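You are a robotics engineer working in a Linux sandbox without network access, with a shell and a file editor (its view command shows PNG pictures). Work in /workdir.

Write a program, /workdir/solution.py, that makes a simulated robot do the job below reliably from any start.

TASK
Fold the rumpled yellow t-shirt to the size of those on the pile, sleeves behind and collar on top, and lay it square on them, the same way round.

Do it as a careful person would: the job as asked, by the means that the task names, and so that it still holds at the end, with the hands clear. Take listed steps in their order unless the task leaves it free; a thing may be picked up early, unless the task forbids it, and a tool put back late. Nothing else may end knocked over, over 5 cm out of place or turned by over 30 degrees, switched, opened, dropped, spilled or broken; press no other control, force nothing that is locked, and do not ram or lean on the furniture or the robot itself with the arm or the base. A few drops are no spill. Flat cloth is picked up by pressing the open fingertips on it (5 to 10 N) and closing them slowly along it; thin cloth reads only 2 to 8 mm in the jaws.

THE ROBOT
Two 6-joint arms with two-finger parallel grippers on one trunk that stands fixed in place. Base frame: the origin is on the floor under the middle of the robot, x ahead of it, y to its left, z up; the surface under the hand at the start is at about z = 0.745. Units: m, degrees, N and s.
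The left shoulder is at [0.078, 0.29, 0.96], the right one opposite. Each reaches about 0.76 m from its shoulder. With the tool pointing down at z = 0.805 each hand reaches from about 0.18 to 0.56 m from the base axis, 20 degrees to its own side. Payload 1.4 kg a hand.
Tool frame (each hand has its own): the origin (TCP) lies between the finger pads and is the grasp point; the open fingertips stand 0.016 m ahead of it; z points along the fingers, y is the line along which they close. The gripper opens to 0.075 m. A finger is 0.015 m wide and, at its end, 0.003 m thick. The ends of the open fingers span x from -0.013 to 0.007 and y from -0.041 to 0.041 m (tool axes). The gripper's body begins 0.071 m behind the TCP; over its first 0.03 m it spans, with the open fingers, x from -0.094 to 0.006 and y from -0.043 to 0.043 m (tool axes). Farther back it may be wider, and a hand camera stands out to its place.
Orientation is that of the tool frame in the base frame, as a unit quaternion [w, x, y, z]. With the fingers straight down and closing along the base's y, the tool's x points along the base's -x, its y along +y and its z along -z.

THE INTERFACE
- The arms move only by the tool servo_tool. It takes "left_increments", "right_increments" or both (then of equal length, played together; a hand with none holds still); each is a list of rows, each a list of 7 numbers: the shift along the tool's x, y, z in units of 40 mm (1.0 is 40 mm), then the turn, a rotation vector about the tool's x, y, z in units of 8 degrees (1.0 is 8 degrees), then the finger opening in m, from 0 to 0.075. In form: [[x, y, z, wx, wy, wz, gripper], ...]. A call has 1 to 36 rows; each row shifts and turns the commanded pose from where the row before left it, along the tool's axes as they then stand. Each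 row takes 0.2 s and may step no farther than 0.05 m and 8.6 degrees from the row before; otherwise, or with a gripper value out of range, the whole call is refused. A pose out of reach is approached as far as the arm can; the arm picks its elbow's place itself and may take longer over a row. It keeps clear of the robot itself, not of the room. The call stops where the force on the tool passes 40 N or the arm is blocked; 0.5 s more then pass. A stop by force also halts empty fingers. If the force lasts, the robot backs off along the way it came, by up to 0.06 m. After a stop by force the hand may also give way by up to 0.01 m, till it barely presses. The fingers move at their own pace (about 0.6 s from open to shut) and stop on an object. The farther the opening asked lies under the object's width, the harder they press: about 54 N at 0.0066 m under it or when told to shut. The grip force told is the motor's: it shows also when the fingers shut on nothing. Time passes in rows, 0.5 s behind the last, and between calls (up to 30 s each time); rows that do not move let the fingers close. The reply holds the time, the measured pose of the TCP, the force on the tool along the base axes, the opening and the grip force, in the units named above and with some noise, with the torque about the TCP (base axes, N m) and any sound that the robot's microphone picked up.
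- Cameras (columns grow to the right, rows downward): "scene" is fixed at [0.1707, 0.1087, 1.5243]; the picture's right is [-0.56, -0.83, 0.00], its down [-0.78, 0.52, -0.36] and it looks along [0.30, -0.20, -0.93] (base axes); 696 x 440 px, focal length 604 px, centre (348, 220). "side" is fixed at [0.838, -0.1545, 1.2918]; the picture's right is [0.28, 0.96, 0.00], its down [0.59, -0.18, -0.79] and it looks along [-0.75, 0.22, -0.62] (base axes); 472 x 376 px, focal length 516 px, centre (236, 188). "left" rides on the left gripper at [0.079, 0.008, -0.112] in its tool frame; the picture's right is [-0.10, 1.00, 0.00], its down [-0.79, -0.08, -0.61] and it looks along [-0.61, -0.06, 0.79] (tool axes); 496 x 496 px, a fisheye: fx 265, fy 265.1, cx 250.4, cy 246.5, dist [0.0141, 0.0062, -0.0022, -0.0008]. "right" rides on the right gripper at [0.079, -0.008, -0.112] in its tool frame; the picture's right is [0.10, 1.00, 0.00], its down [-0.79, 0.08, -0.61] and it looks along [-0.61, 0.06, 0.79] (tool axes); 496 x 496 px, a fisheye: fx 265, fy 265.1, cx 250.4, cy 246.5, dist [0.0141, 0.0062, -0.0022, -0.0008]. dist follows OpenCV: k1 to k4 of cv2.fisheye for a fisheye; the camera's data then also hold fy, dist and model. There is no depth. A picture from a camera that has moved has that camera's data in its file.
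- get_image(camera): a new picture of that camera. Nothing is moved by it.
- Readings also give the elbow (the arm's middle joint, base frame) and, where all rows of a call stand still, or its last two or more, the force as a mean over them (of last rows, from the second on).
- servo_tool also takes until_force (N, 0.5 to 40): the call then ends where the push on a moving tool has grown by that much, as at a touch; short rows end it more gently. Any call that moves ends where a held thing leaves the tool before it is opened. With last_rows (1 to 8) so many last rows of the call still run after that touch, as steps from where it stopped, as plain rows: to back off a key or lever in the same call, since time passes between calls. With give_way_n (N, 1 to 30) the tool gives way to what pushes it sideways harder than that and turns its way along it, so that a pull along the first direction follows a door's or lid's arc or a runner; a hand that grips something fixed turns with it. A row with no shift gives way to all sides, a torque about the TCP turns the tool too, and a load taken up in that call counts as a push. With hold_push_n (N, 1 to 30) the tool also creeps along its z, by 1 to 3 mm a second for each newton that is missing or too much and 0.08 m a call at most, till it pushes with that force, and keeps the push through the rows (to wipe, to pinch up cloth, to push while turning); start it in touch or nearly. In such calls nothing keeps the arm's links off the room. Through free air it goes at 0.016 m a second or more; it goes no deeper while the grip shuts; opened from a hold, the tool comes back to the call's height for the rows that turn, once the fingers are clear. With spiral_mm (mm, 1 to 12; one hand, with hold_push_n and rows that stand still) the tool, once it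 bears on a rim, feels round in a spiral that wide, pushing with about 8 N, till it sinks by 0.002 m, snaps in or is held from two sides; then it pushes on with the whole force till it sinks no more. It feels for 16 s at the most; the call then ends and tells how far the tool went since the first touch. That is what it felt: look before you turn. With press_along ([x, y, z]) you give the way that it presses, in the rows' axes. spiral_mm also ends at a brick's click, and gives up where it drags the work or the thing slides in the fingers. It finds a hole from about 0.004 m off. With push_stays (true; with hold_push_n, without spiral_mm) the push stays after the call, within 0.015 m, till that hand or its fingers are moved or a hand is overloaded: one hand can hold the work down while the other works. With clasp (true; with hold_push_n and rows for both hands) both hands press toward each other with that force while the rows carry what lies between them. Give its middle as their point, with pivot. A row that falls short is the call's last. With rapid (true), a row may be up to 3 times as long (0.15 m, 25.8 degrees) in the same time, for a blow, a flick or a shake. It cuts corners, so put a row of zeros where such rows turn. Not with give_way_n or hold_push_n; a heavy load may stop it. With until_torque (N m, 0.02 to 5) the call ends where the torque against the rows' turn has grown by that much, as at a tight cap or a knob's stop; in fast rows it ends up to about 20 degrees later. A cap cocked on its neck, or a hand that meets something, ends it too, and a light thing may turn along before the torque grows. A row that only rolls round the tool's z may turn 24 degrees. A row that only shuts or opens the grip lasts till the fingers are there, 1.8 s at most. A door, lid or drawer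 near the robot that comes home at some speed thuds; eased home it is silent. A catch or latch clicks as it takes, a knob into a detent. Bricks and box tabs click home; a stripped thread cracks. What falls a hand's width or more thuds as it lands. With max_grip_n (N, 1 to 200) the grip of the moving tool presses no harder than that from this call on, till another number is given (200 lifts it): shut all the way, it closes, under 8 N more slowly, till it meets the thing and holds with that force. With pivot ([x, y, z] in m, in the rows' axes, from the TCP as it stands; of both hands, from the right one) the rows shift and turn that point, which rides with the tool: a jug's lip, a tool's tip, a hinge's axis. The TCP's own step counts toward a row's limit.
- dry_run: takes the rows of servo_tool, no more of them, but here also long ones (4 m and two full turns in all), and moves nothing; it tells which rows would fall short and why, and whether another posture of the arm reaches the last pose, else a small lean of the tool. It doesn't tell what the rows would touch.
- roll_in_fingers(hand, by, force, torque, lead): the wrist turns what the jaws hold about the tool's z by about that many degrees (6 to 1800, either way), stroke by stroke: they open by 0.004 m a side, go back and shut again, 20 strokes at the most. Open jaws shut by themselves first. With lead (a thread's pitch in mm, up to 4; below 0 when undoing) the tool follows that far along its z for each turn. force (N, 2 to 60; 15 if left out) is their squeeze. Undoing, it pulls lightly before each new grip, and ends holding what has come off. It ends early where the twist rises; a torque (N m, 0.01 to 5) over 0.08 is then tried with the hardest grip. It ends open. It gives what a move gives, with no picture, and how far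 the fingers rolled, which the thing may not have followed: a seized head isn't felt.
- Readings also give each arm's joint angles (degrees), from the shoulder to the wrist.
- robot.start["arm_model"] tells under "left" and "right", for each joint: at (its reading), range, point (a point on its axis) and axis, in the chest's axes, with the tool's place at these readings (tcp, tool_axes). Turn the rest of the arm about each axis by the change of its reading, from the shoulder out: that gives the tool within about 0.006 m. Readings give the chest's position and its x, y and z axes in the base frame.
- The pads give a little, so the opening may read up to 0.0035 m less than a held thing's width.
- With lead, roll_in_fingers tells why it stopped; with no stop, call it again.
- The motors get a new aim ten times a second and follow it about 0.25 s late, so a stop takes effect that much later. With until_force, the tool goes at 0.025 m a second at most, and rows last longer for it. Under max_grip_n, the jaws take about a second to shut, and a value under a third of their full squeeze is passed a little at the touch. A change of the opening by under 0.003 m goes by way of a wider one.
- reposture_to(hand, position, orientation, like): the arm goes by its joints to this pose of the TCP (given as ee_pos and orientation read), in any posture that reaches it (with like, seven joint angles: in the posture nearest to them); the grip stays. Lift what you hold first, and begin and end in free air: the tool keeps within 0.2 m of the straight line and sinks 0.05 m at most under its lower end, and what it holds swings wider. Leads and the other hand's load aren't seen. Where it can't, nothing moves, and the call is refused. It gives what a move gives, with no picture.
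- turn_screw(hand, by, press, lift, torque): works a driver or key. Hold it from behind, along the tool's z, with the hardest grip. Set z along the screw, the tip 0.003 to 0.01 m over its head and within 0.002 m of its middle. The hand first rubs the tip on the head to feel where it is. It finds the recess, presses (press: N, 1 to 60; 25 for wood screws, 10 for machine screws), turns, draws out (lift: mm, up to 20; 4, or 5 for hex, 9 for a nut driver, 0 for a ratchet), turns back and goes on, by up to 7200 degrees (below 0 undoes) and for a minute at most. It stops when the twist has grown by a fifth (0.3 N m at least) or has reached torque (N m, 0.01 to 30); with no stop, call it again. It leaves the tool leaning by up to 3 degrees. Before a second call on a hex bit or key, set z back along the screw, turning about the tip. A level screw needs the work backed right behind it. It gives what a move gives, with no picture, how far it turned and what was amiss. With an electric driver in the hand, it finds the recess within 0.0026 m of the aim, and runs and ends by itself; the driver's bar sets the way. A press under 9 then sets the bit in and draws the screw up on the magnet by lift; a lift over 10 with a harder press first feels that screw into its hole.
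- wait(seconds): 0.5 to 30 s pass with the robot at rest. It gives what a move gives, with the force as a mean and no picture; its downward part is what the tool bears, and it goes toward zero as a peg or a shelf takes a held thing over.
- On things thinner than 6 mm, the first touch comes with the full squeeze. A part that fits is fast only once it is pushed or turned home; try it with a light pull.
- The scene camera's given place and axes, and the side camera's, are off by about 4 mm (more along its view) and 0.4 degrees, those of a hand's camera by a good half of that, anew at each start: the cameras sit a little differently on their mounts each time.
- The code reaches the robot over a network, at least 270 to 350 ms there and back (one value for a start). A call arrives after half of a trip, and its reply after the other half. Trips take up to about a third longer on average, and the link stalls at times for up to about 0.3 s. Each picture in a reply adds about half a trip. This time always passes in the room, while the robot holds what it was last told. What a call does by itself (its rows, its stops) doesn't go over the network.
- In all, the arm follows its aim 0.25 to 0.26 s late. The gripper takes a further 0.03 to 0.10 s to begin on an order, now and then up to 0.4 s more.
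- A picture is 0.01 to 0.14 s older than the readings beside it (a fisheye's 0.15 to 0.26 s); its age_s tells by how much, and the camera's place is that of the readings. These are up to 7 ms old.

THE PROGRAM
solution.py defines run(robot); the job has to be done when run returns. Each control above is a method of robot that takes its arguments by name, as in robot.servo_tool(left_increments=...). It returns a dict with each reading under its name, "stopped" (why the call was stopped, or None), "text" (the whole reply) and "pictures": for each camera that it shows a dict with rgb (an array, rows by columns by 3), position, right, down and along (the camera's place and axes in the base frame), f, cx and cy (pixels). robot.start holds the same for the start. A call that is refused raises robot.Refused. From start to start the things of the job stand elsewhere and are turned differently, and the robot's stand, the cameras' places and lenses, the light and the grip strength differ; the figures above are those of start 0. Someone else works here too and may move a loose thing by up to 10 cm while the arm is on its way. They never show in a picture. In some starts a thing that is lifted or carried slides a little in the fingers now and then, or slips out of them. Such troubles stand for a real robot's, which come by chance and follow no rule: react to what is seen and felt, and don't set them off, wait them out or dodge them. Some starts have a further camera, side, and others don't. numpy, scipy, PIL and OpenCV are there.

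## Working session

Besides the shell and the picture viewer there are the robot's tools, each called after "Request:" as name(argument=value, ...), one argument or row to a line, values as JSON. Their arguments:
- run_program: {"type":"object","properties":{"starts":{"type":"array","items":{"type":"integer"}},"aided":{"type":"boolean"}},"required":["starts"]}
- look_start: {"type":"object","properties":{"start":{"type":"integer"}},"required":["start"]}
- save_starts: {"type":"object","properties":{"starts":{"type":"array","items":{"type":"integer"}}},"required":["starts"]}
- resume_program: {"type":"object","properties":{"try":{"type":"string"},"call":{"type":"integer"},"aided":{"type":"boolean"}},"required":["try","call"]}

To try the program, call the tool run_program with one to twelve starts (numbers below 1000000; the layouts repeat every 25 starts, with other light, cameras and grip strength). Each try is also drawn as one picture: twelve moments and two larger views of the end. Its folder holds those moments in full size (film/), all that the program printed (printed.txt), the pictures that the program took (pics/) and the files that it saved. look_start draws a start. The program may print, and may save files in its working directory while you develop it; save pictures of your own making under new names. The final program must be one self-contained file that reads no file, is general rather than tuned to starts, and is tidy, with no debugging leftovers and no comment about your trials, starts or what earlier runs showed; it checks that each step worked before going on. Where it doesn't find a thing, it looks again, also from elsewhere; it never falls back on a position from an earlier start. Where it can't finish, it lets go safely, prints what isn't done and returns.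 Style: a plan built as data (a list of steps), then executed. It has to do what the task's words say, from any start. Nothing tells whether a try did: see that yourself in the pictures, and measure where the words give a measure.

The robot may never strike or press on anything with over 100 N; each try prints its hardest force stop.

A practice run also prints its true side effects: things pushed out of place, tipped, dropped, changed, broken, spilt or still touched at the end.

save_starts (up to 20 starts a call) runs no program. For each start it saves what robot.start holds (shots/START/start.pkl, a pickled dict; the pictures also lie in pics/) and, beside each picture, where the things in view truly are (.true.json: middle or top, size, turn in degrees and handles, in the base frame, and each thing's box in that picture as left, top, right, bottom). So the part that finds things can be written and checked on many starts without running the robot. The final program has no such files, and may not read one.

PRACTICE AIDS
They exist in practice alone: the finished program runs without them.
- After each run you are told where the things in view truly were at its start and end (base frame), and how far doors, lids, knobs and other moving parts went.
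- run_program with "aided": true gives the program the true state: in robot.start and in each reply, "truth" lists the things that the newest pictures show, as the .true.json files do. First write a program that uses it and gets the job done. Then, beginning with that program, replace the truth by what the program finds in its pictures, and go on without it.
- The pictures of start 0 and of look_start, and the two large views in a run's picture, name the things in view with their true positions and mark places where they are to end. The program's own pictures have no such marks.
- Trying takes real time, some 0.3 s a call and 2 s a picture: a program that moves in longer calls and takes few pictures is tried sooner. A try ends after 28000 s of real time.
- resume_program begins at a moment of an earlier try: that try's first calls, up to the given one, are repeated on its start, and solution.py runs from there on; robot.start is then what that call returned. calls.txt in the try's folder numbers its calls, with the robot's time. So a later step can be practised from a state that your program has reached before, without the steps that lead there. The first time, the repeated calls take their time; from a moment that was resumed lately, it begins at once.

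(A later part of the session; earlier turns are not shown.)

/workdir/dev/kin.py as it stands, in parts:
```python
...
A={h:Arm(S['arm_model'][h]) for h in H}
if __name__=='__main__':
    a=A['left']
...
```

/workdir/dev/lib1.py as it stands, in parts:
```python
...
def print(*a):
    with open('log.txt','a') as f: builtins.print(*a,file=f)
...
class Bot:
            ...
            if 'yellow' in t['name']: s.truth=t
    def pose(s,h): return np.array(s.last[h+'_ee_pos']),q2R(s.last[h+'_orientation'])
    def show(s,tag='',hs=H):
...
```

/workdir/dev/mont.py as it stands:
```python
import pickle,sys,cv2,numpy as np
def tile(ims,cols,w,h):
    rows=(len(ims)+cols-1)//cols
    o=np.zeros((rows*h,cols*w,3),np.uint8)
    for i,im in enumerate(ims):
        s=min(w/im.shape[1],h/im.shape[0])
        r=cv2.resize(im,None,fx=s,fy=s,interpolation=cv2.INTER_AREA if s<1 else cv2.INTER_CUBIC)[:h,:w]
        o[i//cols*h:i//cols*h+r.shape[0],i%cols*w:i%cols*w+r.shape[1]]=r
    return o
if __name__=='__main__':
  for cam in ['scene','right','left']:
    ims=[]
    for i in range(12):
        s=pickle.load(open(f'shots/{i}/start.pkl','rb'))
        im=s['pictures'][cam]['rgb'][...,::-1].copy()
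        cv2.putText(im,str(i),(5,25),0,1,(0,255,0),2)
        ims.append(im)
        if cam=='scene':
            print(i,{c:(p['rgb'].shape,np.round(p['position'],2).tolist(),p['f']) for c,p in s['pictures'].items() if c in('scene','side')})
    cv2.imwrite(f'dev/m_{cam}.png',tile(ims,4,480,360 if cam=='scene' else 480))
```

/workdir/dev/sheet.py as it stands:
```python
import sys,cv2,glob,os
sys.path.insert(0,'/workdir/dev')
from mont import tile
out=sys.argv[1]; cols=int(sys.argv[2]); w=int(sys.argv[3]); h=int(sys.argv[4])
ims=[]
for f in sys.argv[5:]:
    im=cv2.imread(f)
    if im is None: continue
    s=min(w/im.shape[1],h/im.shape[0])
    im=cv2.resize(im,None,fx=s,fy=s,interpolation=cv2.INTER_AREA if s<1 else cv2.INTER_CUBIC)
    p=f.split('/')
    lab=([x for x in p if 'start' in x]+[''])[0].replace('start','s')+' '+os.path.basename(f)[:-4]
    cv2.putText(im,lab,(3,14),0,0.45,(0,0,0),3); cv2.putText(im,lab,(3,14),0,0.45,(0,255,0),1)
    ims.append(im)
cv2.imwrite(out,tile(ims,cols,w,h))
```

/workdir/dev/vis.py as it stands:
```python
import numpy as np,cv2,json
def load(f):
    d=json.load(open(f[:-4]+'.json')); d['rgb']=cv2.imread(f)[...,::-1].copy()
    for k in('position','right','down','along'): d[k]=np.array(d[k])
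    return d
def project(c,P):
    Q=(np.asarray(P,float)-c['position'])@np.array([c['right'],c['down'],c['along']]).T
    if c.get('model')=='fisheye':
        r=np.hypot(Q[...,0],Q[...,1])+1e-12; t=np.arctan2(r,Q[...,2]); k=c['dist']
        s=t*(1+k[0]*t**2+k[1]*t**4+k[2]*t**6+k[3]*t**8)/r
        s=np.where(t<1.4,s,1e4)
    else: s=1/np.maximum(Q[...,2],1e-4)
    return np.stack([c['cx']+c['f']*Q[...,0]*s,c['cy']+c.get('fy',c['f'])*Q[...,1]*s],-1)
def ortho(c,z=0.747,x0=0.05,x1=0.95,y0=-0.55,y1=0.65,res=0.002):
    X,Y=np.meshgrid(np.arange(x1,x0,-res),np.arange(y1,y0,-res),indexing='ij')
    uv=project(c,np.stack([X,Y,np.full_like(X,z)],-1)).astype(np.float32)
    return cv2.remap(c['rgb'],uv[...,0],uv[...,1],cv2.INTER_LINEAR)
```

Request:
run_program(
  starts=[0,1,2,3,4,5,6,7,8,9,10,11],
  aided=true,
)

```text
start 0: the program ran to its end; ended at 62 s after 40 calls; force stops 0; side effects: small tee is still touched; picture: runs/005_start0/film.png
truly, at the start (base frame, m): small yellow t-shirt middle [0.385, 0.145, 0.779], its own corners (two of the hem, then the upper outer ends) [[0.317, 0.145, 0.747], [0.374, 0.146, 0.746], [0.415, 0.051, 0.746], [0.327, 0.227, 0.751]], the middle of its top edge [0.477, 0.139, 0.746], 21% lying open; folded red t-shirt middle [0.363, -0.279, 0.776], turned -106.0 degrees; folded blue t-shirt middle [0.361, -0.275, 0.755], turned -109.0 degrees
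truly, at the end (base frame, m): small yellow t-shirt middle [0.43, 0.25, 0.795], its own corners (two of the hem, then the upper outer ends) [[0.371, 0.24, 0.751], [0.378, 0.036, 0.755], [0.461, 0.156, 0.746], [0.418, 0.372, 0.892]], the middle of its top edge [0.457, 0.247, 0.782], 38% lying open; folded red t-shirt middle [0.363, -0.279, 0.776], turned -106.0 degrees; folded blue t-shirt middle [0.361, -0.275, 0.755], turned -109.0 degrees

start 1: the program ran to its end; ended at 58 s after 40 calls; force stops 0; side effects: small tee is still touched; picture: runs/005_start1/film.png
truly, at the start (base frame, m): small yellow t-shirt middle [0.386, 0.139, 0.779], its own corners (two of the hem, then the upper outer ends) [[0.377, 0.102, 0.747], [0.364, 0.159, 0.747], [0.374, 0.238, 0.746], [0.441, 0.103, 0.746]], the middle of its top edge [0.38, 0.17, 0.803], 19% lying open; folded red t-shirt middle [0.408, -0.277, 0.776], turned -73.0 degrees; folded blue t-shirt middle [0.406, -0.27, 0.755], turned -75.0 degrees
truly, at the end (base frame, m): small yellow t-shirt middle [0.416, 0.16, 0.775], its own corners (two of the hem, then the upper outer ends) [[0.472, 0.001, 0.747], [0.502, 0.069, 0.771], [0.401, 0.367, 0.873], [0.341, 0.014, 0.76]], the middle of its top edge [0.317, 0.258, 0.747], 41% lying open; folded red t-shirt middle [0.408, -0.277, 0.776], turned -73.0 degrees; folded blue t-shirt middle [0.406, -0.27, 0.755], turned -75.0 degrees

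start 2: the program ran to its end; ended at 53 s after 40 calls; force stops 0; side effects: small tee is still touched; picture: runs/005_start2/film.png
truly, at the start (base frame, m): small yellow t-shirt middle [0.385, 0.145, 0.779], its own corners (two of the hem, then the upper outer ends) [[0.317, 0.145, 0.747], [0.374, 0.146, 0.746], [0.415, 0.051, 0.746], [0.327, 0.227, 0.751]], the middle of its top edge [0.477, 0.139, 0.746], 21% lying open; folded red t-shirt middle [0.336, -0.274, 0.776], turned -91.0 degrees; folded blue t-shirt middle [0.334, -0.273, 0.755], turned -94.0 degrees
truly, at the end (base frame, m): small yellow t-shirt middle [0.436, 0.25, 0.796], its own corners (two of the hem, then the upper outer ends) [[0.352, 0.229, 0.747], [0.474, 0.037, 0.747], [0.445, 0.142, 0.751], [0.425, 0.371, 0.886]], the middle of its top edge [0.513, 0.298, 0.755], 36% lying open; folded red t-shirt middle [0.336, -0.274, 0.776], turned -91.0 degrees; folded blue t-shirt middle [0.334, -0.273, 0.755], turned -94.0 degrees

start 3: the program ran to its end; ended at 57 s after 40 calls; force stops 0; side effects: small tee is still touched; picture: runs/005_start3/film.png
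truly, at the start (base frame, m): small yellow t-shirt middle [0.385, 0.145, 0.779], its own corners (two of the hem, then the upper outer ends) [[0.317, 0.145, 0.747], [0.374, 0.146, 0.746], [0.415, 0.051, 0.746], [0.327, 0.227, 0.751]], the middle of its top edge [0.477, 0.139, 0.746], 21% lying open; folded red t-shirt middle [0.36, -0.289, 0.776], turned -93.0 degrees; folded blue t-shirt middle [0.358, -0.289, 0.755], turned -96.0 degrees
truly, at the end (base frame, m): small yellow t-shirt middle [0.432, 0.259, 0.796], its own corners (two of the hem, then the upper outer ends) [[0.397, 0.218, 0.747], [0.402, 0.05, 0.754], [0.423, 0.134, 0.746], [0.418, 0.376, 0.901]], the middle of its top edge [0.509, 0.341, 0.749], 35% lying open; folded red t-shirt middle [0.36, -0.289, 0.776], turned -93.0 degrees; folded blue t-shirt middle [0.358, -0.289, 0.755], turned -96.0 degrees

start 4: the program ran to its end; ended at 59 s after 40 calls; force stops 0; side effects: small tee is still touched; picture: runs/005_start4/film.png
truly, at the start (base frame, m): small yellow t-shirt middle [0.386, 0.139, 0.779], its own corners (two of the hem, then the upper outer ends) [[0.377, 0.102, 0.747], [0.364, 0.159, 0.747], [0.374, 0.238, 0.746], [0.441, 0.103, 0.746]], the middle of its top edge [0.38, 0.17, 0.803], 19% lying open; folded red t-shirt middle [0.357, -0.272, 0.776], turned -85.0 degrees; folded blue t-shirt middle [0.357, -0.266, 0.755], turned -87.0 degrees
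truly, at the end (base frame, m): small yellow t-shirt middle [0.404, 0.169, 0.778], its own corners (two of the hem, then the upper outer ends) [[0.469, 0.056, 0.747], [0.424, 0.185, 0.746], [0.408, 0.368, 0.877], [0.353, 0.012, 0.752]], the middle of its top edge [0.305, 0.248, 0.763], 40% lying open; folded red t-shirt middle [0.357, -0.272, 0.776], turned -85.0 degrees; folded blue t-shirt middle [0.357, -0.266, 0.755], turned -87.0 degrees

start 5: the program ran to its end; ended at 60 s after 40 calls; force stops 0; side effects: small tee is still touched; picture: runs/005_start5/film.png
truly, at the start (base frame, m): small yellow t-shirt middle [0.436, 0.139, 0.779], its own corners (two of the hem, then the upper outer ends) [[0.427, 0.102, 0.747], [0.414, 0.159, 0.747], [0.424, 0.238, 0.746], [0.491, 0.103, 0.746]], the middle of its top edge [0.43, 0.17, 0.803], 19% lying open; folded red t-shirt middle [0.434, -0.286, 0.776], turned -91.0 degrees; folded blue t-shirt middle [0.433, -0.285, 0.755], turned -93.0 degrees
truly, at the end (base frame, m): small yellow t-shirt middle [0.397, 0.161, 0.777], its own corners (two of the hem, then the upper outer ends) [[0.453, -0.002, 0.747], [0.396, 0.157, 0.746], [0.411, 0.363, 0.879], [0.353, 0.006, 0.753]], the middle of its top edge [0.44, 0.189, 0.768], 33% lying open; folded red t-shirt middle [0.434, -0.286, 0.776], turned -91.0 degrees; folded blue t-shirt middle [0.433, -0.285, 0.755], turned -93.0 degrees

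start 6: the program ran to its end; ended at 59 s after 40 calls; force stops 0; side effects: none; picture: runs/005_start6/film.png
truly, at the start (base frame, m): small yellow t-shirt middle [0.375, 0.135, 0.779], its own corners (two of the hem, then the upper outer ends) [[0.443, 0.134, 0.747], [0.387, 0.134, 0.746], [0.345, 0.229, 0.746], [0.433, 0.053, 0.751]], the middle of its top edge [0.283, 0.14, 0.746], 21% lying open; folded red t-shirt middle [0.405, -0.286, 0.776], turned -84.0 degrees; folded blue t-shirt middle [0.405, -0.28, 0.755], turned -87.0 degrees
truly, at the end (base frame, m): small yellow t-shirt middle [0.375, 0.141, 0.775], its own corners (two of the hem, then the upper outer ends) [[0.444, 0.135, 0.746], [0.388, 0.138, 0.746], [0.346, 0.233, 0.746], [0.433, 0.053, 0.751]], the middle of its top edge [0.282, 0.14, 0.747], 22% lying open; folded red t-shirt middle [0.405, -0.286, 0.776], turned -84.0 degrees; folded blue t-shirt middle [0.405, -0.28, 0.755], turned -87.0 degrees

start 7: the program ran to its end; ended at 53 s after 40 calls; force stops 0; side effects: small tee is still touched; picture: runs/005_start7/film.png
truly, at the start (base frame, m): small yellow t-shirt middle [0.374, 0.14, 0.779], its own corners (two of the hem, then the upper outer ends) [[0.383, 0.177, 0.747], [0.396, 0.12, 0.747], [0.386, 0.041, 0.746], [0.319, 0.177, 0.746]], the middle of its top edge [0.38, 0.109, 0.803], 19% lying open; folded red t-shirt middle [0.399, -0.279, 0.776], turned -104.0 degrees; folded blue t-shirt middle [0.398, -0.277, 0.755], turned -107.0 degrees
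truly, at the end (base frame, m): small yellow t-shirt middle [0.409, 0.329, 0.806], its own corners (two of the hem, then the upper outer ends) [[0.487, 0.301, 0.747], [0.47, 0.25, 0.747], [0.419, 0.228, 0.763], [0.336, 0.322, 0.746]], the middle of its top edge [0.399, 0.31, 0.794], 17% lying open; folded red t-shirt middle [0.399, -0.279, 0.776], turned -104.0 degrees; folded blue t-shirt middle [0.398, -0.277, 0.755], turned -107.0 degrees

start 8: the program ran to its end; ended at 60 s after 40 calls; force stops 0; side effects: small tee is still touched; picture: runs/005_start8/film.png
truly, at the start (base frame, m): small yellow t-shirt middle [0.385, 0.145, 0.779], its own corners (two of the hem, then the upper outer ends) [[0.317, 0.145, 0.747], [0.374, 0.146, 0.746], [0.415, 0.051, 0.746], [0.327, 0.227, 0.751]], the middle of its top edge [0.477, 0.139, 0.746], 21% lying open; folded red t-shirt middle [0.369, -0.274, 0.776], turned -97.0 degrees; folded blue t-shirt middle [0.367, -0.276, 0.755], turned -100.0 degrees
truly, at the end (base frame, m): small yellow t-shirt middle [0.43, 0.238, 0.791], its own corners (two of the hem, then the upper outer ends) [[0.406, 0.195, 0.749], [0.402, 0.015, 0.749], [0.447, 0.125, 0.746], [0.421, 0.364, 0.882]], the middle of its top edge [0.518, 0.317, 0.747], 38% lying open; folded red t-shirt middle [0.369, -0.274, 0.776], turned -97.0 degrees; folded blue t-shirt middle [0.367, -0.276, 0.755], turned -100.0 degrees

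start 9: the program ran to its end; ended at 58 s after 40 calls; force stops 0; side effects: small tee is still touched; picture: runs/005_start9/film.png
truly, at the start (base frame, m): small yellow t-shirt middle [0.374, 0.14, 0.779], its own corners (two of the hem, then the upper outer ends) [[0.383, 0.177, 0.747], [0.396, 0.12, 0.747], [0.386, 0.041, 0.746], [0.319, 0.177, 0.746]], the middle of its top edge [0.38, 0.109, 0.803], 19% lying open; folded red t-shirt middle [0.327, -0.272, 0.776], turned -92.0 degrees; folded blue t-shirt middle [0.325, -0.271, 0.755], turned -95.0 degrees
truly, at the end (base frame, m): small yellow t-shirt middle [0.408, 0.336, 0.805], its own corners (two of the hem, then the upper outer ends) [[0.49, 0.31, 0.748], [0.445, 0.282, 0.747], [0.409, 0.229, 0.76], [0.33, 0.334, 0.746]], the middle of its top edge [0.401, 0.313, 0.799], 17% lying open; folded red t-shirt middle [0.327, -0.272, 0.776], turned -92.0 degrees; folded blue t-shirt middle [0.325, -0.271, 0.755], turned -95.0 degrees

start 10: the program ran to its end; ended at 53 s after 40 calls; force stops 0; side effects: small tee is still touched; picture: runs/005_start10/film.png
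truly, at the start (base frame, m): small yellow t-shirt middle [0.374, 0.14, 0.779], its own corners (two of the hem, then the upper outer ends) [[0.383, 0.177, 0.747], [0.396, 0.12, 0.747], [0.386, 0.041, 0.746], [0.319, 0.177, 0.746]], the middle of its top edge [0.38, 0.109, 0.803], 19% lying open; folded red t-shirt middle [0.353, -0.275, 0.776], turned -81.0 degrees; folded blue t-shirt middle [0.353, -0.266, 0.755], turned -83.0 degrees
truly, at the end (base frame, m): small yellow t-shirt middle [0.399, 0.335, 0.804], its own corners (two of the hem, then the upper outer ends) [[0.484, 0.3, 0.747], [0.453, 0.281, 0.747], [0.421, 0.248, 0.762], [0.336, 0.305, 0.746]], the middle of its top edge [0.399, 0.35, 0.812], 17% lying open; folded red t-shirt middle [0.353, -0.275, 0.776], turned -81.0 degrees; folded blue t-shirt middle [0.353, -0.266, 0.755], turned -83.0 degrees

start 11: the program ran to its end; ended at 59 s after 40 calls; force stops 0; side effects: small tee is still touched; picture: runs/005_start11/film.png
truly, at the start (base frame, m): small yellow t-shirt middle [0.375, 0.135, 0.779], its own corners (two of the hem, then the upper outer ends) [[0.443, 0.134, 0.747], [0.387, 0.134, 0.746], [0.345, 0.229, 0.746], [0.433, 0.053, 0.751]], the middle of its top edge [0.283, 0.14, 0.746], 21% lying open; folded red t-shirt middle [0.368, -0.281, 0.776], turned -86.0 degrees; folded blue t-shirt middle [0.369, -0.276, 0.755], turned -89.0 degrees
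truly, at the end (base frame, m): small yellow t-shirt middle [0.421, 0.227, 0.792], its own corners (two of the hem, then the upper outer ends) [[0.47, 0.377, 0.75], [0.429, 0.418, 0.792], [0.37, 0.227, 0.746], [0.427, 0.058, 0.785]], the middle of its top edge [0.427, 0.141, 0.747], 24% lying open; folded red t-shirt middle [0.368, -0.281, 0.776], turned -86.0 degrees; folded blue t-shirt middle [0.369, -0.276, 0.755], turned -89.0 degrees
```

```bash
cd /workdir; ls runs | tail -3; for d in runs/00[5-9]*; do echo $d $(grep wall $d/log.txt | cut -c12-16) $(grep -h '^\[' $d/log.txt | tail -5 | cut -d']' -f1); done; grep -h txt runs/00[5-9]*/log.txt | cut -c1-200 | sort | uniq -c | sort -rn | head
```

```text
005_start7
005_start8
005_start9
runs/005_start0 6725. 7316. [116s t=35.8 [138s t=39.3 [405s t=51.3 [512s t=56.0 [577s t=61.3
runs/005_start1 6599. 7143. [129s t=35.5 [183s t=39.4 [356s t=47.0 [440s t=51.6 [530s t=56.9
runs/005_start10 6597. 7174. [122s t=34.3 [208s t=38.3 [362s t=42.5 [465s t=46.9 [563s t=52.1
runs/005_start11 6611. 7228. [125s t=35.9 [187s t=39.8 [403s t=47.8 [525s t=52.4 [605s t=57.7
runs/005_start2 6715. 7164. [120s t=35.1 [144s t=38.5 [230s t=42.3 [333s t=47.0 [432s t=52.3
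runs/005_start3 6626. 7275. [120s t=34.8 [152s t=38.1 [358s t=46.0 [519s t=50.7 [633s t=55.9
runs/005_start4 6605. 7160. [132s t=36.6 [166s t=40.1 [357s t=47.8 [447s t=52.4 [538s t=57.7
runs/005_start5 6708. 7211. [116s t=36.3 [151s t=40.4 [315s t=48.6 [404s t=53.2 [488s t=58.6
runs/005_start6 6718. 7082. [114s t=36.7 [135s t=40.2 [307s t=48.1 [350s t=52.7 [358s t=58.2
runs/005_start7 6718. 7215. [112s t=34.7 [162s t=38.7 [276s t=42.3 [383s t=46.7 [480s t=51.9
runs/005_start8 6731. 7201. [117s t=39.4 [155s t=43.8 [247s t=47.9 [353s t=52.6 [451s t=58.1
runs/005_start9 6597. 7182. [129s t=38.0 [213s t=42.2 [349s t=46.5 [460s t=51.0 [567s t=56.5
      4     txt ['left hand out of reach, approached as far as the arm can: row 10 (row 10: joint 4 at its end (1 is at the shoulder); short by 0.02 m and 2.0 degrees)']
      3     txt ['left hand out of reach, approached as far as the arm can: row 10 (row 10: joint 4 at its end (1 is at the shoulder); short by 0.022 m and 2.0 degrees)']
      2     txt ['left hand out of reach, approached as far as the arm can: row 6 (row 6: joint 4 at its end (1 is at the shoulder); short by 0.018 m and 8.0 degrees)']
      2     txt ['left hand out of reach, approached as far as the arm can: row 6 (row 6: joint 4 at its end (1 is at the shoulder); short by 0.017 m and 8.0 degrees)']
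      2     txt ['left hand out of reach, approached as far as the arm can: row 6 (row 6: joint 4 at its end (1 is at the shoulder); short by 0.016 m and 8.0 degrees)']
      2     txt ['left hand out of reach, approached as far as the arm can: row 6 (row 6: joint 4 at its end (1 is at the shoulder); short by 0.016 m and 7.0 degrees)']
      2     txt ['left hand out of reach, approached as far as the arm can: row 6 (row 6: joint 4 at its end (1 is at the shoulder); short by 0.015 m and 7.0 degrees)']
      2     txt ['left hand out of reach, approached as far as the arm can: row 10 (row 10: joint 4 at its end (1 is at the shoulder); short by 0.023 m and 2.0 degrees)']
      2     txt ['left hand out of reach, approached as far as the arm can: row 10 (row 10: joint 4 at its end (1 is at the shoulder); short by 0.021 m and 2.0 degrees)']
      1     txt ['left hand out of reach, approached as far as the arm can: row 6 (row 6: joint 4 at its end (1 is at the shoulder); short by 0.018 m and 8.0 degrees)', 'right hand out of reach, approached as
```

```bash
cd /workdir; cat runs/005_start0/log.txt | cut -c1-200 | tail -32; python3 dev/sheet.py dev/s.png 6 320 320 $(for s in 0 1 2 3 4 5 7 8 11; do ls runs/005_start$s/pics/*.png | tail -3 | head -2; done)
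```

```text
img 17 left
img 18 right
    truth [[0.317, 0.145, 0.747], [0.374, 0.146, 0.746], [0.415, 0.051, 0.746], [0.327, 0.227, 0.751]] neck [0.477, 0.139, 0.746] open 0.21 top 0.865
[107s t=32.0] cal n=7 {'left': [0.25, -0.05, 0.9], 'right': [0.3, -0.35, 1.0]} stop=None
    left [0.2475, -0.0506, 0.902] F [1.8, -3.6, 0.2] w 0.0751 0.0 [56.5, 34.9, 0.0, 76.7, 68.5, 89.9, 56.5]
    right [0.2983, -0.3498, 0.9962] F [0.1, 0.6, -2.9] w 0.0751 0.1 [-11.1, -5.9, 0.0, 105.6, 70.4, 88.2, -10.7]
img 19 left
img 20 right
    truth [[0.317, 0.145, 0.747], [0.374, 0.146, 0.746], [0.415, 0.051, 0.746], [0.327, 0.227, 0.751]] neck [0.477, 0.139, 0.746] open 0.21 top 0.865
[116s t=35.8] cal n=12 {'left': [0.25, 0.38, 1.1], 'right': [0.25, -0.25, 1.1]} stop=None
    left [0.2458, 0.326, 1.0699] F [-2.2, -2.6, -3.7] w 0.0751 0.0 [-13.7, -20.1, 0.0, 99.4, 87.4, 72.2, -49.6]
    right [0.2556, -0.2621, 1.092] F [-0.6, -1.5, -4.5] w 0.0751 0.1 [6.5, -19.4, 0.0, 94.1, 85.6, 76.7, -31.7]
    txt ['left hand out of reach, approached as far as the arm can: row 10 (row 10: joint 4 at its end (1 is at the shoulder); short by 0.023 m and 2.0 degrees)']
img 21 left
img 22 right
    truth [[0.317, 0.145, 0.747], [0.374, 0.146, 0.746], [0.415, 0.051, 0.746], [0.327, 0.227, 0.751]] neck [0.477, 0.139, 0.746] open 0.21 top 0.865
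[138s t=39.3] approach n=8 {'left': [0.327, 0.227, 0.77], 'right': [0.25, -0.35, 1.05]} stop=None
    left [0.3321, 0.221, 0.7747] F [1.3, -0.4, 2.5] w 0.0599 0.0 [13.8, 27.9, 0.0, 120.8, 30.5, 89.4, 13.2]
    right [0.2504, -0.3489, 1.0556] F [0.5, 0.1, 1.3] w 0.0751 0.1 [-18.7, -18.6, 0.0, 101.6, 86.5, 71.9, -62.6]
[405s t=51.3] pinch n=7 {'left': [0.332, 0.221, 0.775]} stop=None
    left [0.3319, 0.2179, 0.7634] F [-1.2, 0.3, 8.7] w 0.0059 19.6 [13.7, 29.7, 0.0, 121.3, 27.9, 88.2, 13.3]
[512s t=56.0] lift n=19 {'left': [0.4, 0.0, 1.33]} stop=None
    left [0.3998, -0.0086, 1.3042] F [-1.5, 3.1, -4.8] w 0.0048 54.3 [43.6, 7.6, 0.0, 51.3, 43.5, 93.7, 0.3]
img 23 right
    truth [[0.408, -0.001, 1.032], [0.413, -0.06, 0.927], [0.477, -0.005, 0.968], [0.412, -0.017, 1.29]] neck [0.462, -0.097, 1.181] open 0.11 top 1.329
[577s t=61.3] drag n=20 {'left': [0.4, 0.38, 0.9], 'right': [0.3, -0.12, 0.95]} stop=None
    left [0.417, 0.3735, 0.9051] F [-4.3, -0.6, -1.5] w 0.0048 54.0 [-11.6, 21.0, 0.0, 95.8, 52.1, 86.8, -13.0]
    right [0.2957, -0.1198, 0.95] F [-3.6, -3.1, -3.1] w 0.0751 0.0 [37.2, 6.2, 0.0, 103.9, 60.2, 87.5, -7.7]
img 24 right
img 25 scene
    truth [[0.371, 0.24, 0.751], [0.378, 0.036, 0.755], [0.461, 0.156, 0.746], [0.418, 0.372, 0.892]] neck [0.457, 0.248, 0.782] open 0.38 top 0.913
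wall 1797987316.7426713
```

View /workdir/dev/s.png

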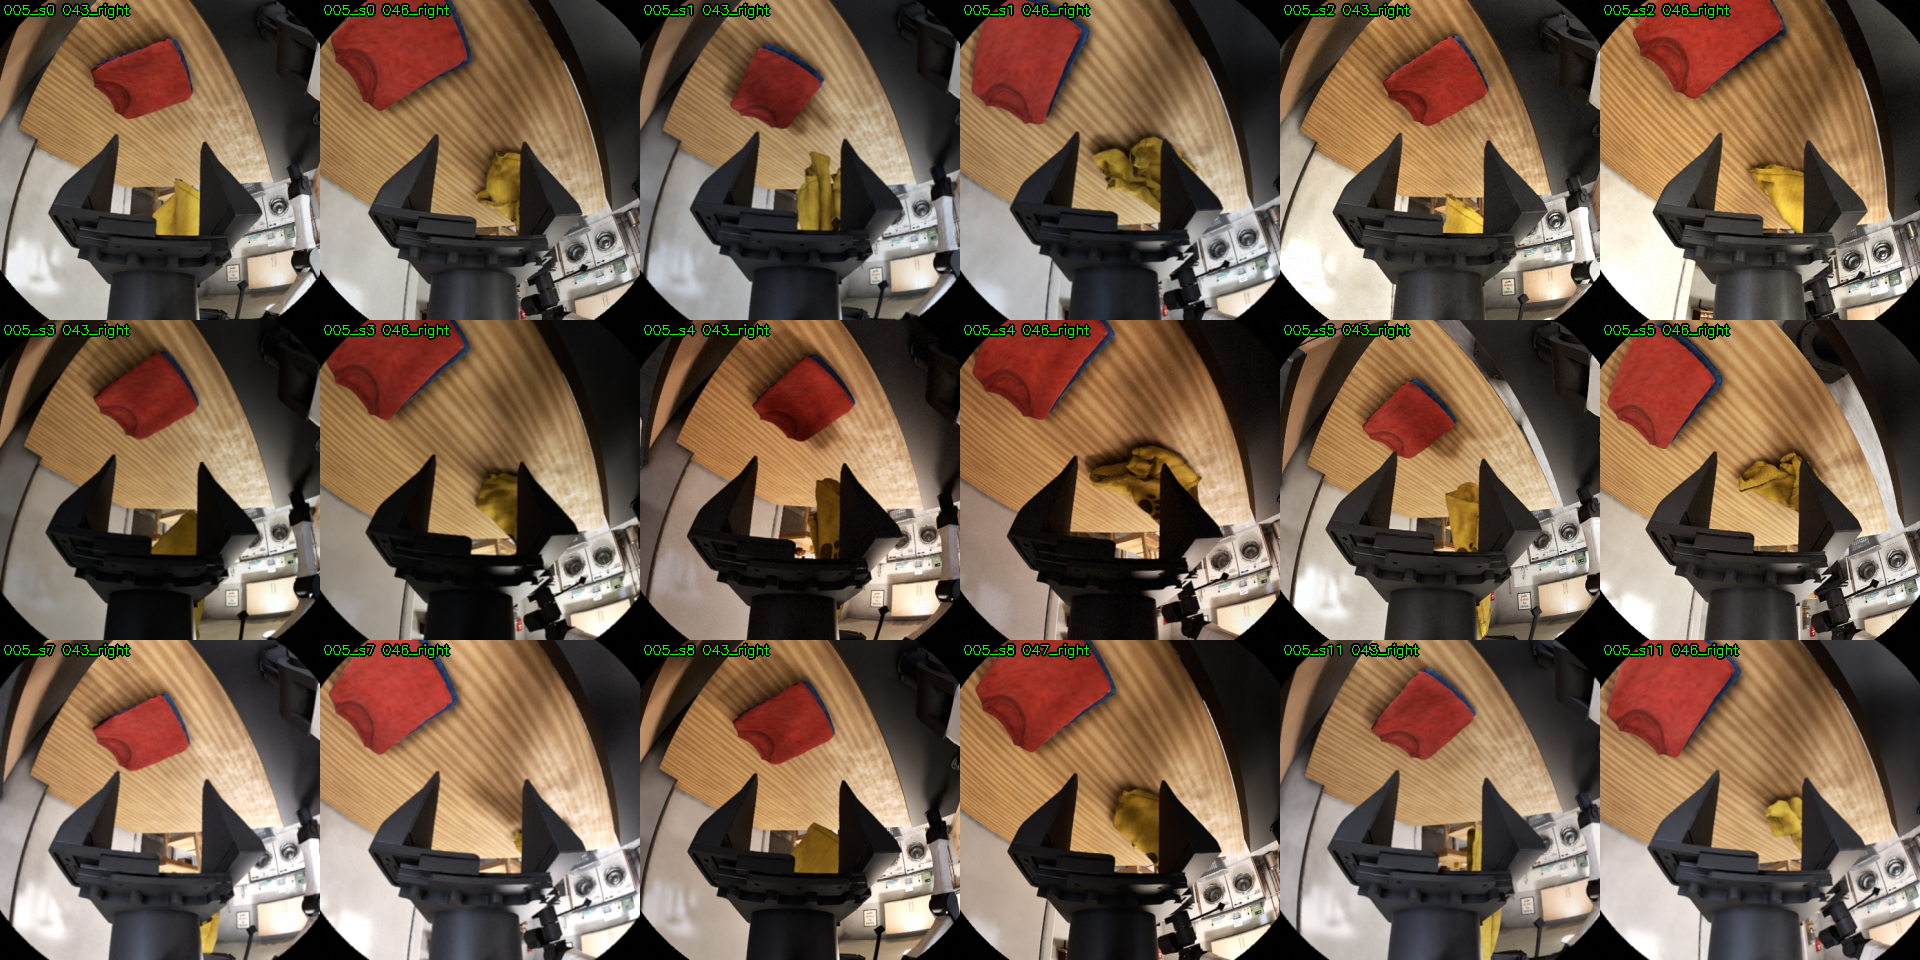

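```bash
cd /workdir/dev; cat > t2.py <<'E'
import pickle,glob,json,sys
from vis import *
from mont import tile
ims=[]
for st in [0,1,5]:
  d=f'../runs/005_start{st}/'
  L=lambda i:pickle.load(open(d+f'i{i:03d}.pkl','rb'))
  sc=ortho(L(1)[2])
  for i in [3,4,7,8]:
    o=ortho(L(i)[2])
    g=lambda a:cv2.cvtColor(a,cv2.COLOR_RGB2GRAY)
    ims.append(np.dstack([g(o),g(o),g(sc)]))
cv2.imwrite('s.png',tile(ims,4,480,360))
E
python3 t2.py
```

```text
(no output)
```

View /workdir/dev/s.png

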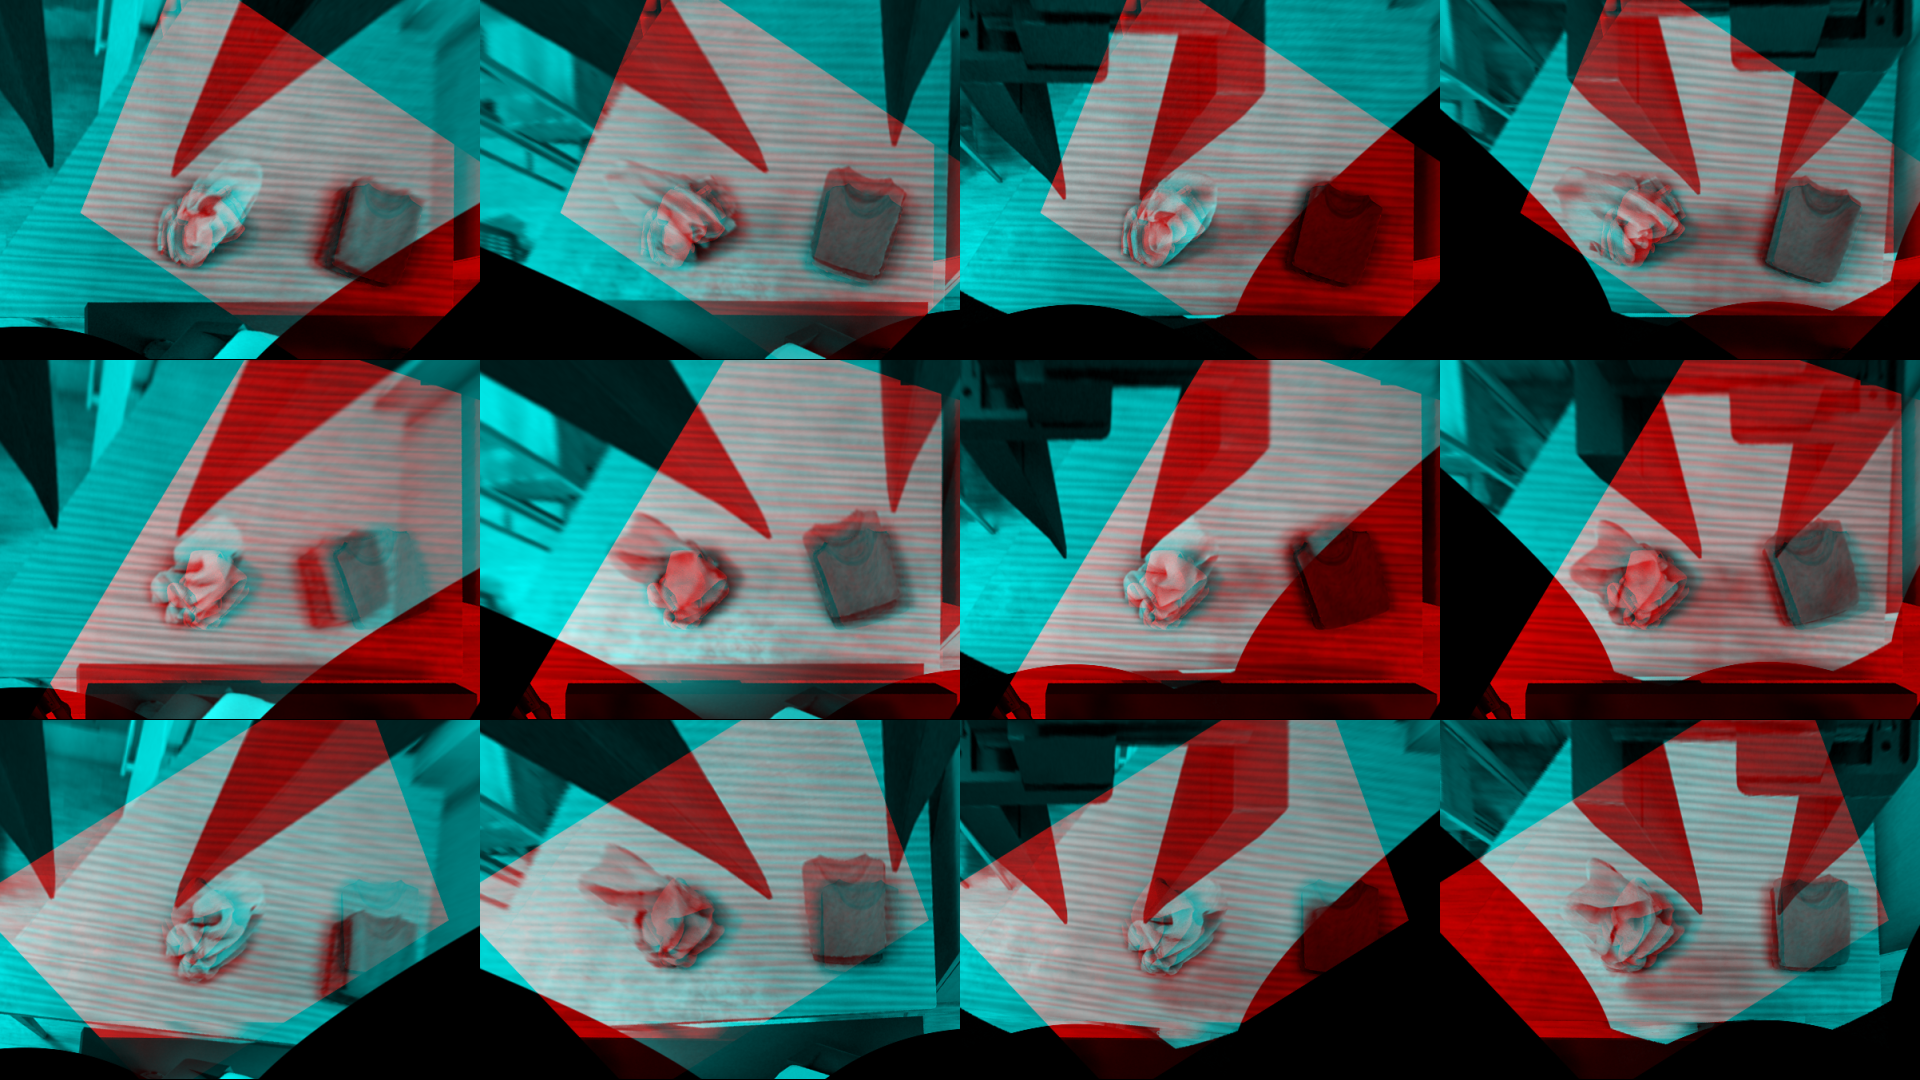

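```bash
cd /workdir/dev; cat > reg.py <<'E'
import numpy as np,cv2
from scipy.spatial.transform import Rotation as Rot
from scipy.optimize import least_squares
from vis import *
RES=0.002;X1=0.95;Y1=0.65;Z=0.745
def to_px(P): return np.stack([(Y1-P[...,1])/RES,(X1-P[...,0])/RES],-1)
def to_xy(r,c): return np.stack([X1-r*RES,Y1-c*RES,np.full(np.shape(r),Z)],-1)
def grain(c):
    o=ortho(c,Z).astype(np.float32)+1
    r,g,b=o[...,0],o[...,1],o[...,2]
    hue=(g-b)/np.maximum(r-b,1); sat=(r-b)/r
    m=(r>50)&(hue>0.3)&(hue<0.72)&(sat>0.15)&(sat<0.8)
    m=cv2.erode(cv2.morphologyEx(m.astype(np.uint8),cv2.MORPH_CLOSE,np.ones((3,3))),np.ones((7,7))).astype(np.float32)
    l=np.log(r+g+b)
    bl=lambda a,s:cv2.GaussianBlur(a*m,(0,0),s)/(cv2.GaussianBlur(m,(0,0),s)+1e-3)
    d=bl(l,1.0)-bl(l,5)
    return d/np.sqrt(bl(d*d,10)+0.01**2)*m,m
def samp(im,uv):
    sh=uv.shape[:-1]; uv=uv.reshape(-1,uv.shape[-2],2).astype(np.float32)
    return cv2.remap(im,uv,None,cv2.INTER_LINEAR).reshape(sh)
def register(c,ref,pivot,rng=7,step=0.7,verbose=False):
    T,M=ref; W,m=grain(c)
    rr,cc=np.nonzero(m); P=to_xy(rr,cc); C=c['position']
    d=np.linalg.norm(P-C,axis=1)
    ok=(d<0.7)&(M[rr,cc]>0)
    if ok.sum()<500: return None
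    i=np.random.default_rng(0).choice(np.nonzero(ok)[0],4000)
    V=P[i]-C; w=W[rr[i],cc[i]]
    def warp(R,t,V):
        Cn=pivot+(C-pivot)@np.swapaxes(R,-1,-2)+t
        D=V@np.swapaxes(R,-1,-2)
        Cn=Cn[...,None,:]
        return to_px(Cn+D*((Z-Cn[...,2:])/D[...,2:]))
    a=np.arange(-rng,rng+.01,step)
    G=np.radians(np.stack(np.meshgrid(a,a,a,indexing='ij'),-1).reshape(-1,3)); G=G[np.linalg.norm(G,axis=1)<np.radians(rng*1.2)]
    Rs=Rot.from_rotvec(G).as_matrix()
    sc=np.concatenate([samp(T,warp(Rs[k:k+1000],0,V[:600]))@w[:600]/600 for k in range(0,len(G),1000)])
    cand=[]
    for k in np.argsort(-sc)[:200]:
        if all(np.linalg.norm(G[k]-G[j])>np.radians(1.5) for j in cand): cand.append(k)
        if len(cand)>=8: break
    out=[]
    for k in cand:
        def f(x):
            uv=warp(Rot.from_rotvec(x[:3]).as_matrix(),x[3:],V)
            return np.r_[(samp(T,uv)-w),x[3:]/0.004]
        def J(x): return np.stack([(f(x+e)-f(x-e))/(2*e.sum()) for e in np.diag([2e-3]*3+[1e-3]*3)],1)
        r=least_squares(f,np.r_[G[k],0,0,0],J,max_nfev=20,x_scale=[1,1,1,.4,.4,.4])
        s=samp(T,warp(Rot.from_rotvec(r.x[:3]).as_matrix(),r.x[3:],V))
        out.append((np.corrcoef(s,w)[0,1],r.x))
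    out.sort(key=lambda o:-o[0])
    sec=[o[0] for o in out if np.linalg.norm(o[1][:3]-out[0][1][:3])>np.radians(1)]
    return out[0][0],(sec+[0])[0],out[0][1]
def corrected(c,x,pivot):
    R=Rot.from_rotvec(x[:3]).as_matrix(); d=dict(c)
    d['position']=pivot+R@(c['position']-pivot)+x[3:]
    for k in('right','down','along'): d[k]=R@c[k]
    return d
if __name__=='__main__':
    import pickle,time,sys
    from lib0 import q2R
    res={}
    for st in range(12):
        d=f'../runs/005_start{st}/'
        L=lambda i:pickle.load(open(d+f'i{i:03d}.pkl','rb'))
        ref=grain(L(1)[2])
        for i in list(range(3,23,2))+list(range(4,23,2)):
            s,h,c=L(i); t=time.time(); p=np.array(s[h+'_ee_pos']); R=q2R(s[h+'_orientation'])
            r=register(c,ref,p)
            if r is None: continue
            res[st,i]=(h,s,{k:v for k,v in c.items() if k!='rgb'},r)
            if st in(0,1,5): print(st,i,h,p.round(2),'ncc %.2f %.2f'%r[:2],'rot_tool',np.degrees(R.T@r[2][:3]).round(1),'t',(r[2][3:]*1000).round(0),'%.1f'%(time.time()-t),flush=True)
    pickle.dump(res,open('reg.pkl','wb'))
E
python3 reg.py
```

```text
0 3 left [0.21 0.44 1.06] ncc 0.93 0.53 rot_tool [1.8 1.2 0.2] t [1. 4. 3.] 0.6
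0 5 left [0.25 0.2  1.1 ] ncc 0.94 0.00 rot_tool [-1.3  0.8  1.7] t [-0.  1. -2.] 0.6
0 7 left [0.35 0.3  0.95] ncc 0.93 0.54 rot_tool [-0.8  1.3  1.3] t [3. 3. 3.] 0.6
0 9 left [0.35 0.3  0.95] ncc 0.63 0.54 rot_tool [1.1 1.5 0.9] t [ 2. -0.  3.] 0.6
0 11 left [0.35 0.3  0.86] ncc 0.91 0.87 rot_tool [1.1 1.4 1. ] t [2. 2. 3.] 0.6
0 13 left [0.55 0.25 0.85] ncc 0.95 0.52 rot_tool [-0.6  1.7  1.4] t [-0. -6.  0.] 0.6
0 15 left [0.55 0.   0.85] ncc 0.97 0.63 rot_tool [-1.   1.9  1.5] t [-0.  3. -5.] 0.7
0 17 left [ 0.25 -0.05  0.89] ncc 0.94 0.61 rot_tool [-2.5  1.6  1. ] t [ 5.  6. -3.] 0.8
0 19 left [ 0.25 -0.05  0.9 ] ncc 0.89 0.60 rot_tool [-3.  -0.4  1.3] t [ 4.  6. -3.] 0.7
0 21 left [0.25 0.33 1.07] ncc 0.93 0.52 rot_tool [0.9 1.4 0.6] t [-0.  3.  2.] 0.6
0 4 right [ 0.22 -0.35  1.06] ncc 0.88 0.31 rot_tool [-2.9  1.2  0.6] t [-4.  6. -4.] 0.7
0 6 right [ 0.25 -0.3   1.1 ] ncc 0.92 0.00 rot_tool [-0.8  2.9 -0.4] t [-7.  3. -6.] 0.6
0 8 right [ 0.35 -0.1   0.95] ncc 0.87 0.62 rot_tool [ 1.3  3.1 -0.4] t [ 1. -6.  0.] 0.7
0 10 right [ 0.35 -0.1   0.94] ncc 0.95 0.00 rot_tool [-2.1  2.6 -0.3] t [  1. -11.  -2.] 0.6
0 12 right [ 0.35 -0.1   0.86] ncc 0.97 0.00 rot_tool [-2.1  2.8 -0.3] t [  2. -13.  -2.] 0.6
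0 14 right [ 0.55 -0.25  0.86] ncc 0.97 0.52 rot_tool [-0.7  3.5 -0.8] t [-5. -2. -4.] 0.6
0 16 right [ 0.45 -0.3   0.91] ncc 0.91 0.57 rot_tool [-1.2  3.  -0.5] t [-3.  3.  0.] 0.7
0 18 right [ 0.3  -0.35  0.9 ] ncc 0.87 0.56 rot_tool [-2.   2.6 -0.5] t [-3.  9.  0.] 0.6
0 20 right [ 0.3  -0.35  1.  ] ncc 0.89 0.00 rot_tool [-1.9  2.7 -0.4] t [-4.  8. -2.] 0.7
0 22 right [ 0.26 -0.26  1.09] ncc 0.95 0.47 rot_tool [-2.   1.9  0.3] t [-5. -4. -5.] 0.7
1 3 left [0.21 0.44 1.06] ncc 0.94 0.00 rot_tool [ 4.6  1.5 -0.8] t [ 1. -9.  2.] 0.7
1 5 left [0.25 0.2  1.1 ] ncc 0.96 0.41 rot_tool [-1.3  3.8  1.7] t [-5. -3. -2.] 0.6
1 7 left [0.35 0.3  0.95] ncc 0.96 0.51 rot_tool [0.6 3.8 0.8] t [-2. -3.  6.] 0.7
1 9 left [0.35 0.3  0.95] ncc 0.82 0.47 rot_tool [3.7 1.4 0.4] t [1. 1. 3.] 0.6
1 11 left [0.35 0.3  0.86] ncc 0.74 0.62 rot_tool [3.9 1.2 0.3] t [1. 3. 2.] 0.6
1 13 left [0.55 0.25 0.85] ncc 0.95 0.00 rot_tool [0.  4.4 1. ] t [-3.  1. -2.] 0.6
1 15 left [ 0.55 -0.    0.85] ncc 0.95 0.49 rot_tool [-0.6  4.7  1.2] t [  1.   5. -10.] 0.6
1 17 left [ 0.25 -0.04  0.89] ncc 0.60 0.55 rot_tool [-4.3  2.7  0.7] t [ 1. 11. -6.] 0.8
1 19 left [ 0.25 -0.05  0.9 ] ncc 0.86 0.54 rot_tool [-4.4  2.2  1.1] t [ 4. -4. -1.] 0.9
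1 21 left [0.24 0.32 1.07] ncc 0.96 0.00 rot_tool [ 3.4  1.7 -0.5] t [-3. -4.  1.] 0.9
1 4 right [ 0.22 -0.35  1.07] ncc 0.90 0.40 rot_tool [-1.5  1.6  0.5] t [ -3. -15.   7.] 1.0
1 6 right [ 0.25 -0.3   1.1 ] ncc 0.94 0.00 rot_tool [-0.2  2.3 -0.1] t [ -5. -14.   6.] 0.8
1 8 right [ 0.35 -0.1   0.95] ncc 0.85 0.62 rot_tool [ 1.3  2.1 -0. ] t [  2. -20.   6.] 1.0
1 10 right [ 0.35 -0.1   0.95] ncc 0.95 0.00 rot_tool [-1.6  2.3 -0.1] t [  2. -25.   5.] 1.0
1 12 right [ 0.35 -0.1   0.86] ncc 0.96 0.85 rot_tool [-1.6  2.3 -0.2] t [  1. -25.   4.] 1.0
1 14 right [ 0.55 -0.24  0.87] ncc 0.96 0.46 rot_tool [-0.2  2.7 -0.6] t [  0. -15.   2.] 0.9
1 16 right [ 0.45 -0.3   0.91] ncc 0.91 0.45 rot_tool [-0.3  2.3 -0.3] t [  3. -12.   7.] 0.9
1 18 right [ 0.3  -0.35  0.9 ] ncc 0.89 0.62 rot_tool [-0.8  2.1 -0.2] t [  1. -14.   8.] 0.9
1 20 right [ 0.3  -0.35  1.  ] ncc 0.92 0.00 rot_tool [-0.8  2.2 -0.2] t [ -1. -11.   8.] 0.7
1 22 right [ 0.25 -0.26  1.09] ncc 0.94 0.46 rot_tool [-1.3  2.   0.4] t [ -4. -21.   5.] 0.6
5 3 left [0.21 0.44 1.06] ncc 0.89 0.43 rot_tool [ 1.   0.1 -5.6] t [3. 1. 3.] 0.8
5 5 left [0.25 0.2  1.1 ] ncc 0.93 0.27 rot_tool [-0.7 -0.  -4.9] t [0. 2. 4.] 0.6
5 7 left [0.35 0.3  0.95] ncc 0.92 0.53 rot_tool [-0.4  0.4 -4.9] t [ 5. -1.  2.] 0.8
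5 9 left [0.35 0.3  0.95] ncc 0.70 0.65 rot_tool [ 0.3  0.5 -5.3] t [-3. -3.  2.] 0.6
5 11 left [0.35 0.3  0.86] ncc 0.61 0.49 rot_tool [ 0.4  0.3 -5.1] t [-3. -8.  2.] 0.6
5 13 left [0.55 0.25 0.85] ncc 0.92 0.89 rot_tool [-0.3  0.6 -5. ] t [ 5. -3.  2.] 0.8
5 15 left [0.55 0.   0.85] ncc 0.95 0.60 rot_tool [-0.7  0.8 -5. ] t [ 2. -3.  0.] 0.7
5 17 left [ 0.25 -0.05  0.89] ncc 0.88 0.58 rot_tool [-1.6  0.4 -5.1] t [-1. -1. -2.] 0.7
5 19 left [ 0.25 -0.05  0.9 ] ncc 0.85 0.56 rot_tool [-1.8 -0.8 -4.9] t [ 1.  2. -3.] 0.8
5 21 left [0.25 0.32 1.07] ncc 0.91 0.00 rot_tool [ 0.5  0.4 -5.3] t [-1. -3.  6.] 0.8
5 4 right [ 0.22 -0.35  1.07] ncc 0.88 0.60 rot_tool [0.9 2.8 3.8] t [-16.  -5.   8.] 0.8
5 6 right [ 0.25 -0.3   1.1 ] ncc 0.91 0.53 rot_tool [2.  1.7 3.2] t [-14.  -8.   3.] 0.6
5 8 right [ 0.36 -0.1   0.96] ncc 0.89 0.51 rot_tool [3.3 0.3 3.2] t [-3. -5.  5.] 0.7
5 10 right [ 0.35 -0.1   0.95] ncc 0.95 0.48 rot_tool [1.2 3.2 3.3] t [ -6. -11.   6.] 0.8
5 12 right [ 0.35 -0.1   0.86] ncc 0.93 0.86 rot_tool [1.1 3.2 3.3] t [ -6. -11.   5.] 0.8
5 14 right [ 0.55 -0.25  0.87] ncc 0.96 0.65 rot_tool [2.2 1.9 2.8] t [-7. -5.  2.] 0.9
5 16 right [ 0.45 -0.3   0.91] ncc 0.85 0.52 rot_tool [2.3 1.8 3. ] t [-6. -4.  6.] 0.8
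5 18 right [ 0.3  -0.35  0.9 ] ncc 0.92 0.85 rot_tool [1.8 2.1 3.2] t [-10.   2.   6.] 0.9
5 20 right [ 0.3  -0.35  1.  ] ncc 0.92 0.58 rot_tool [1.7 2.2 3.1] t [-11.  -1.   6.] 0.9
5 22 right [ 0.25 -0.26  1.09] ncc 0.90 0.72 rot_tool [1.2 2.7 3.6] t [-15.  -5.   2.] 0.8
```

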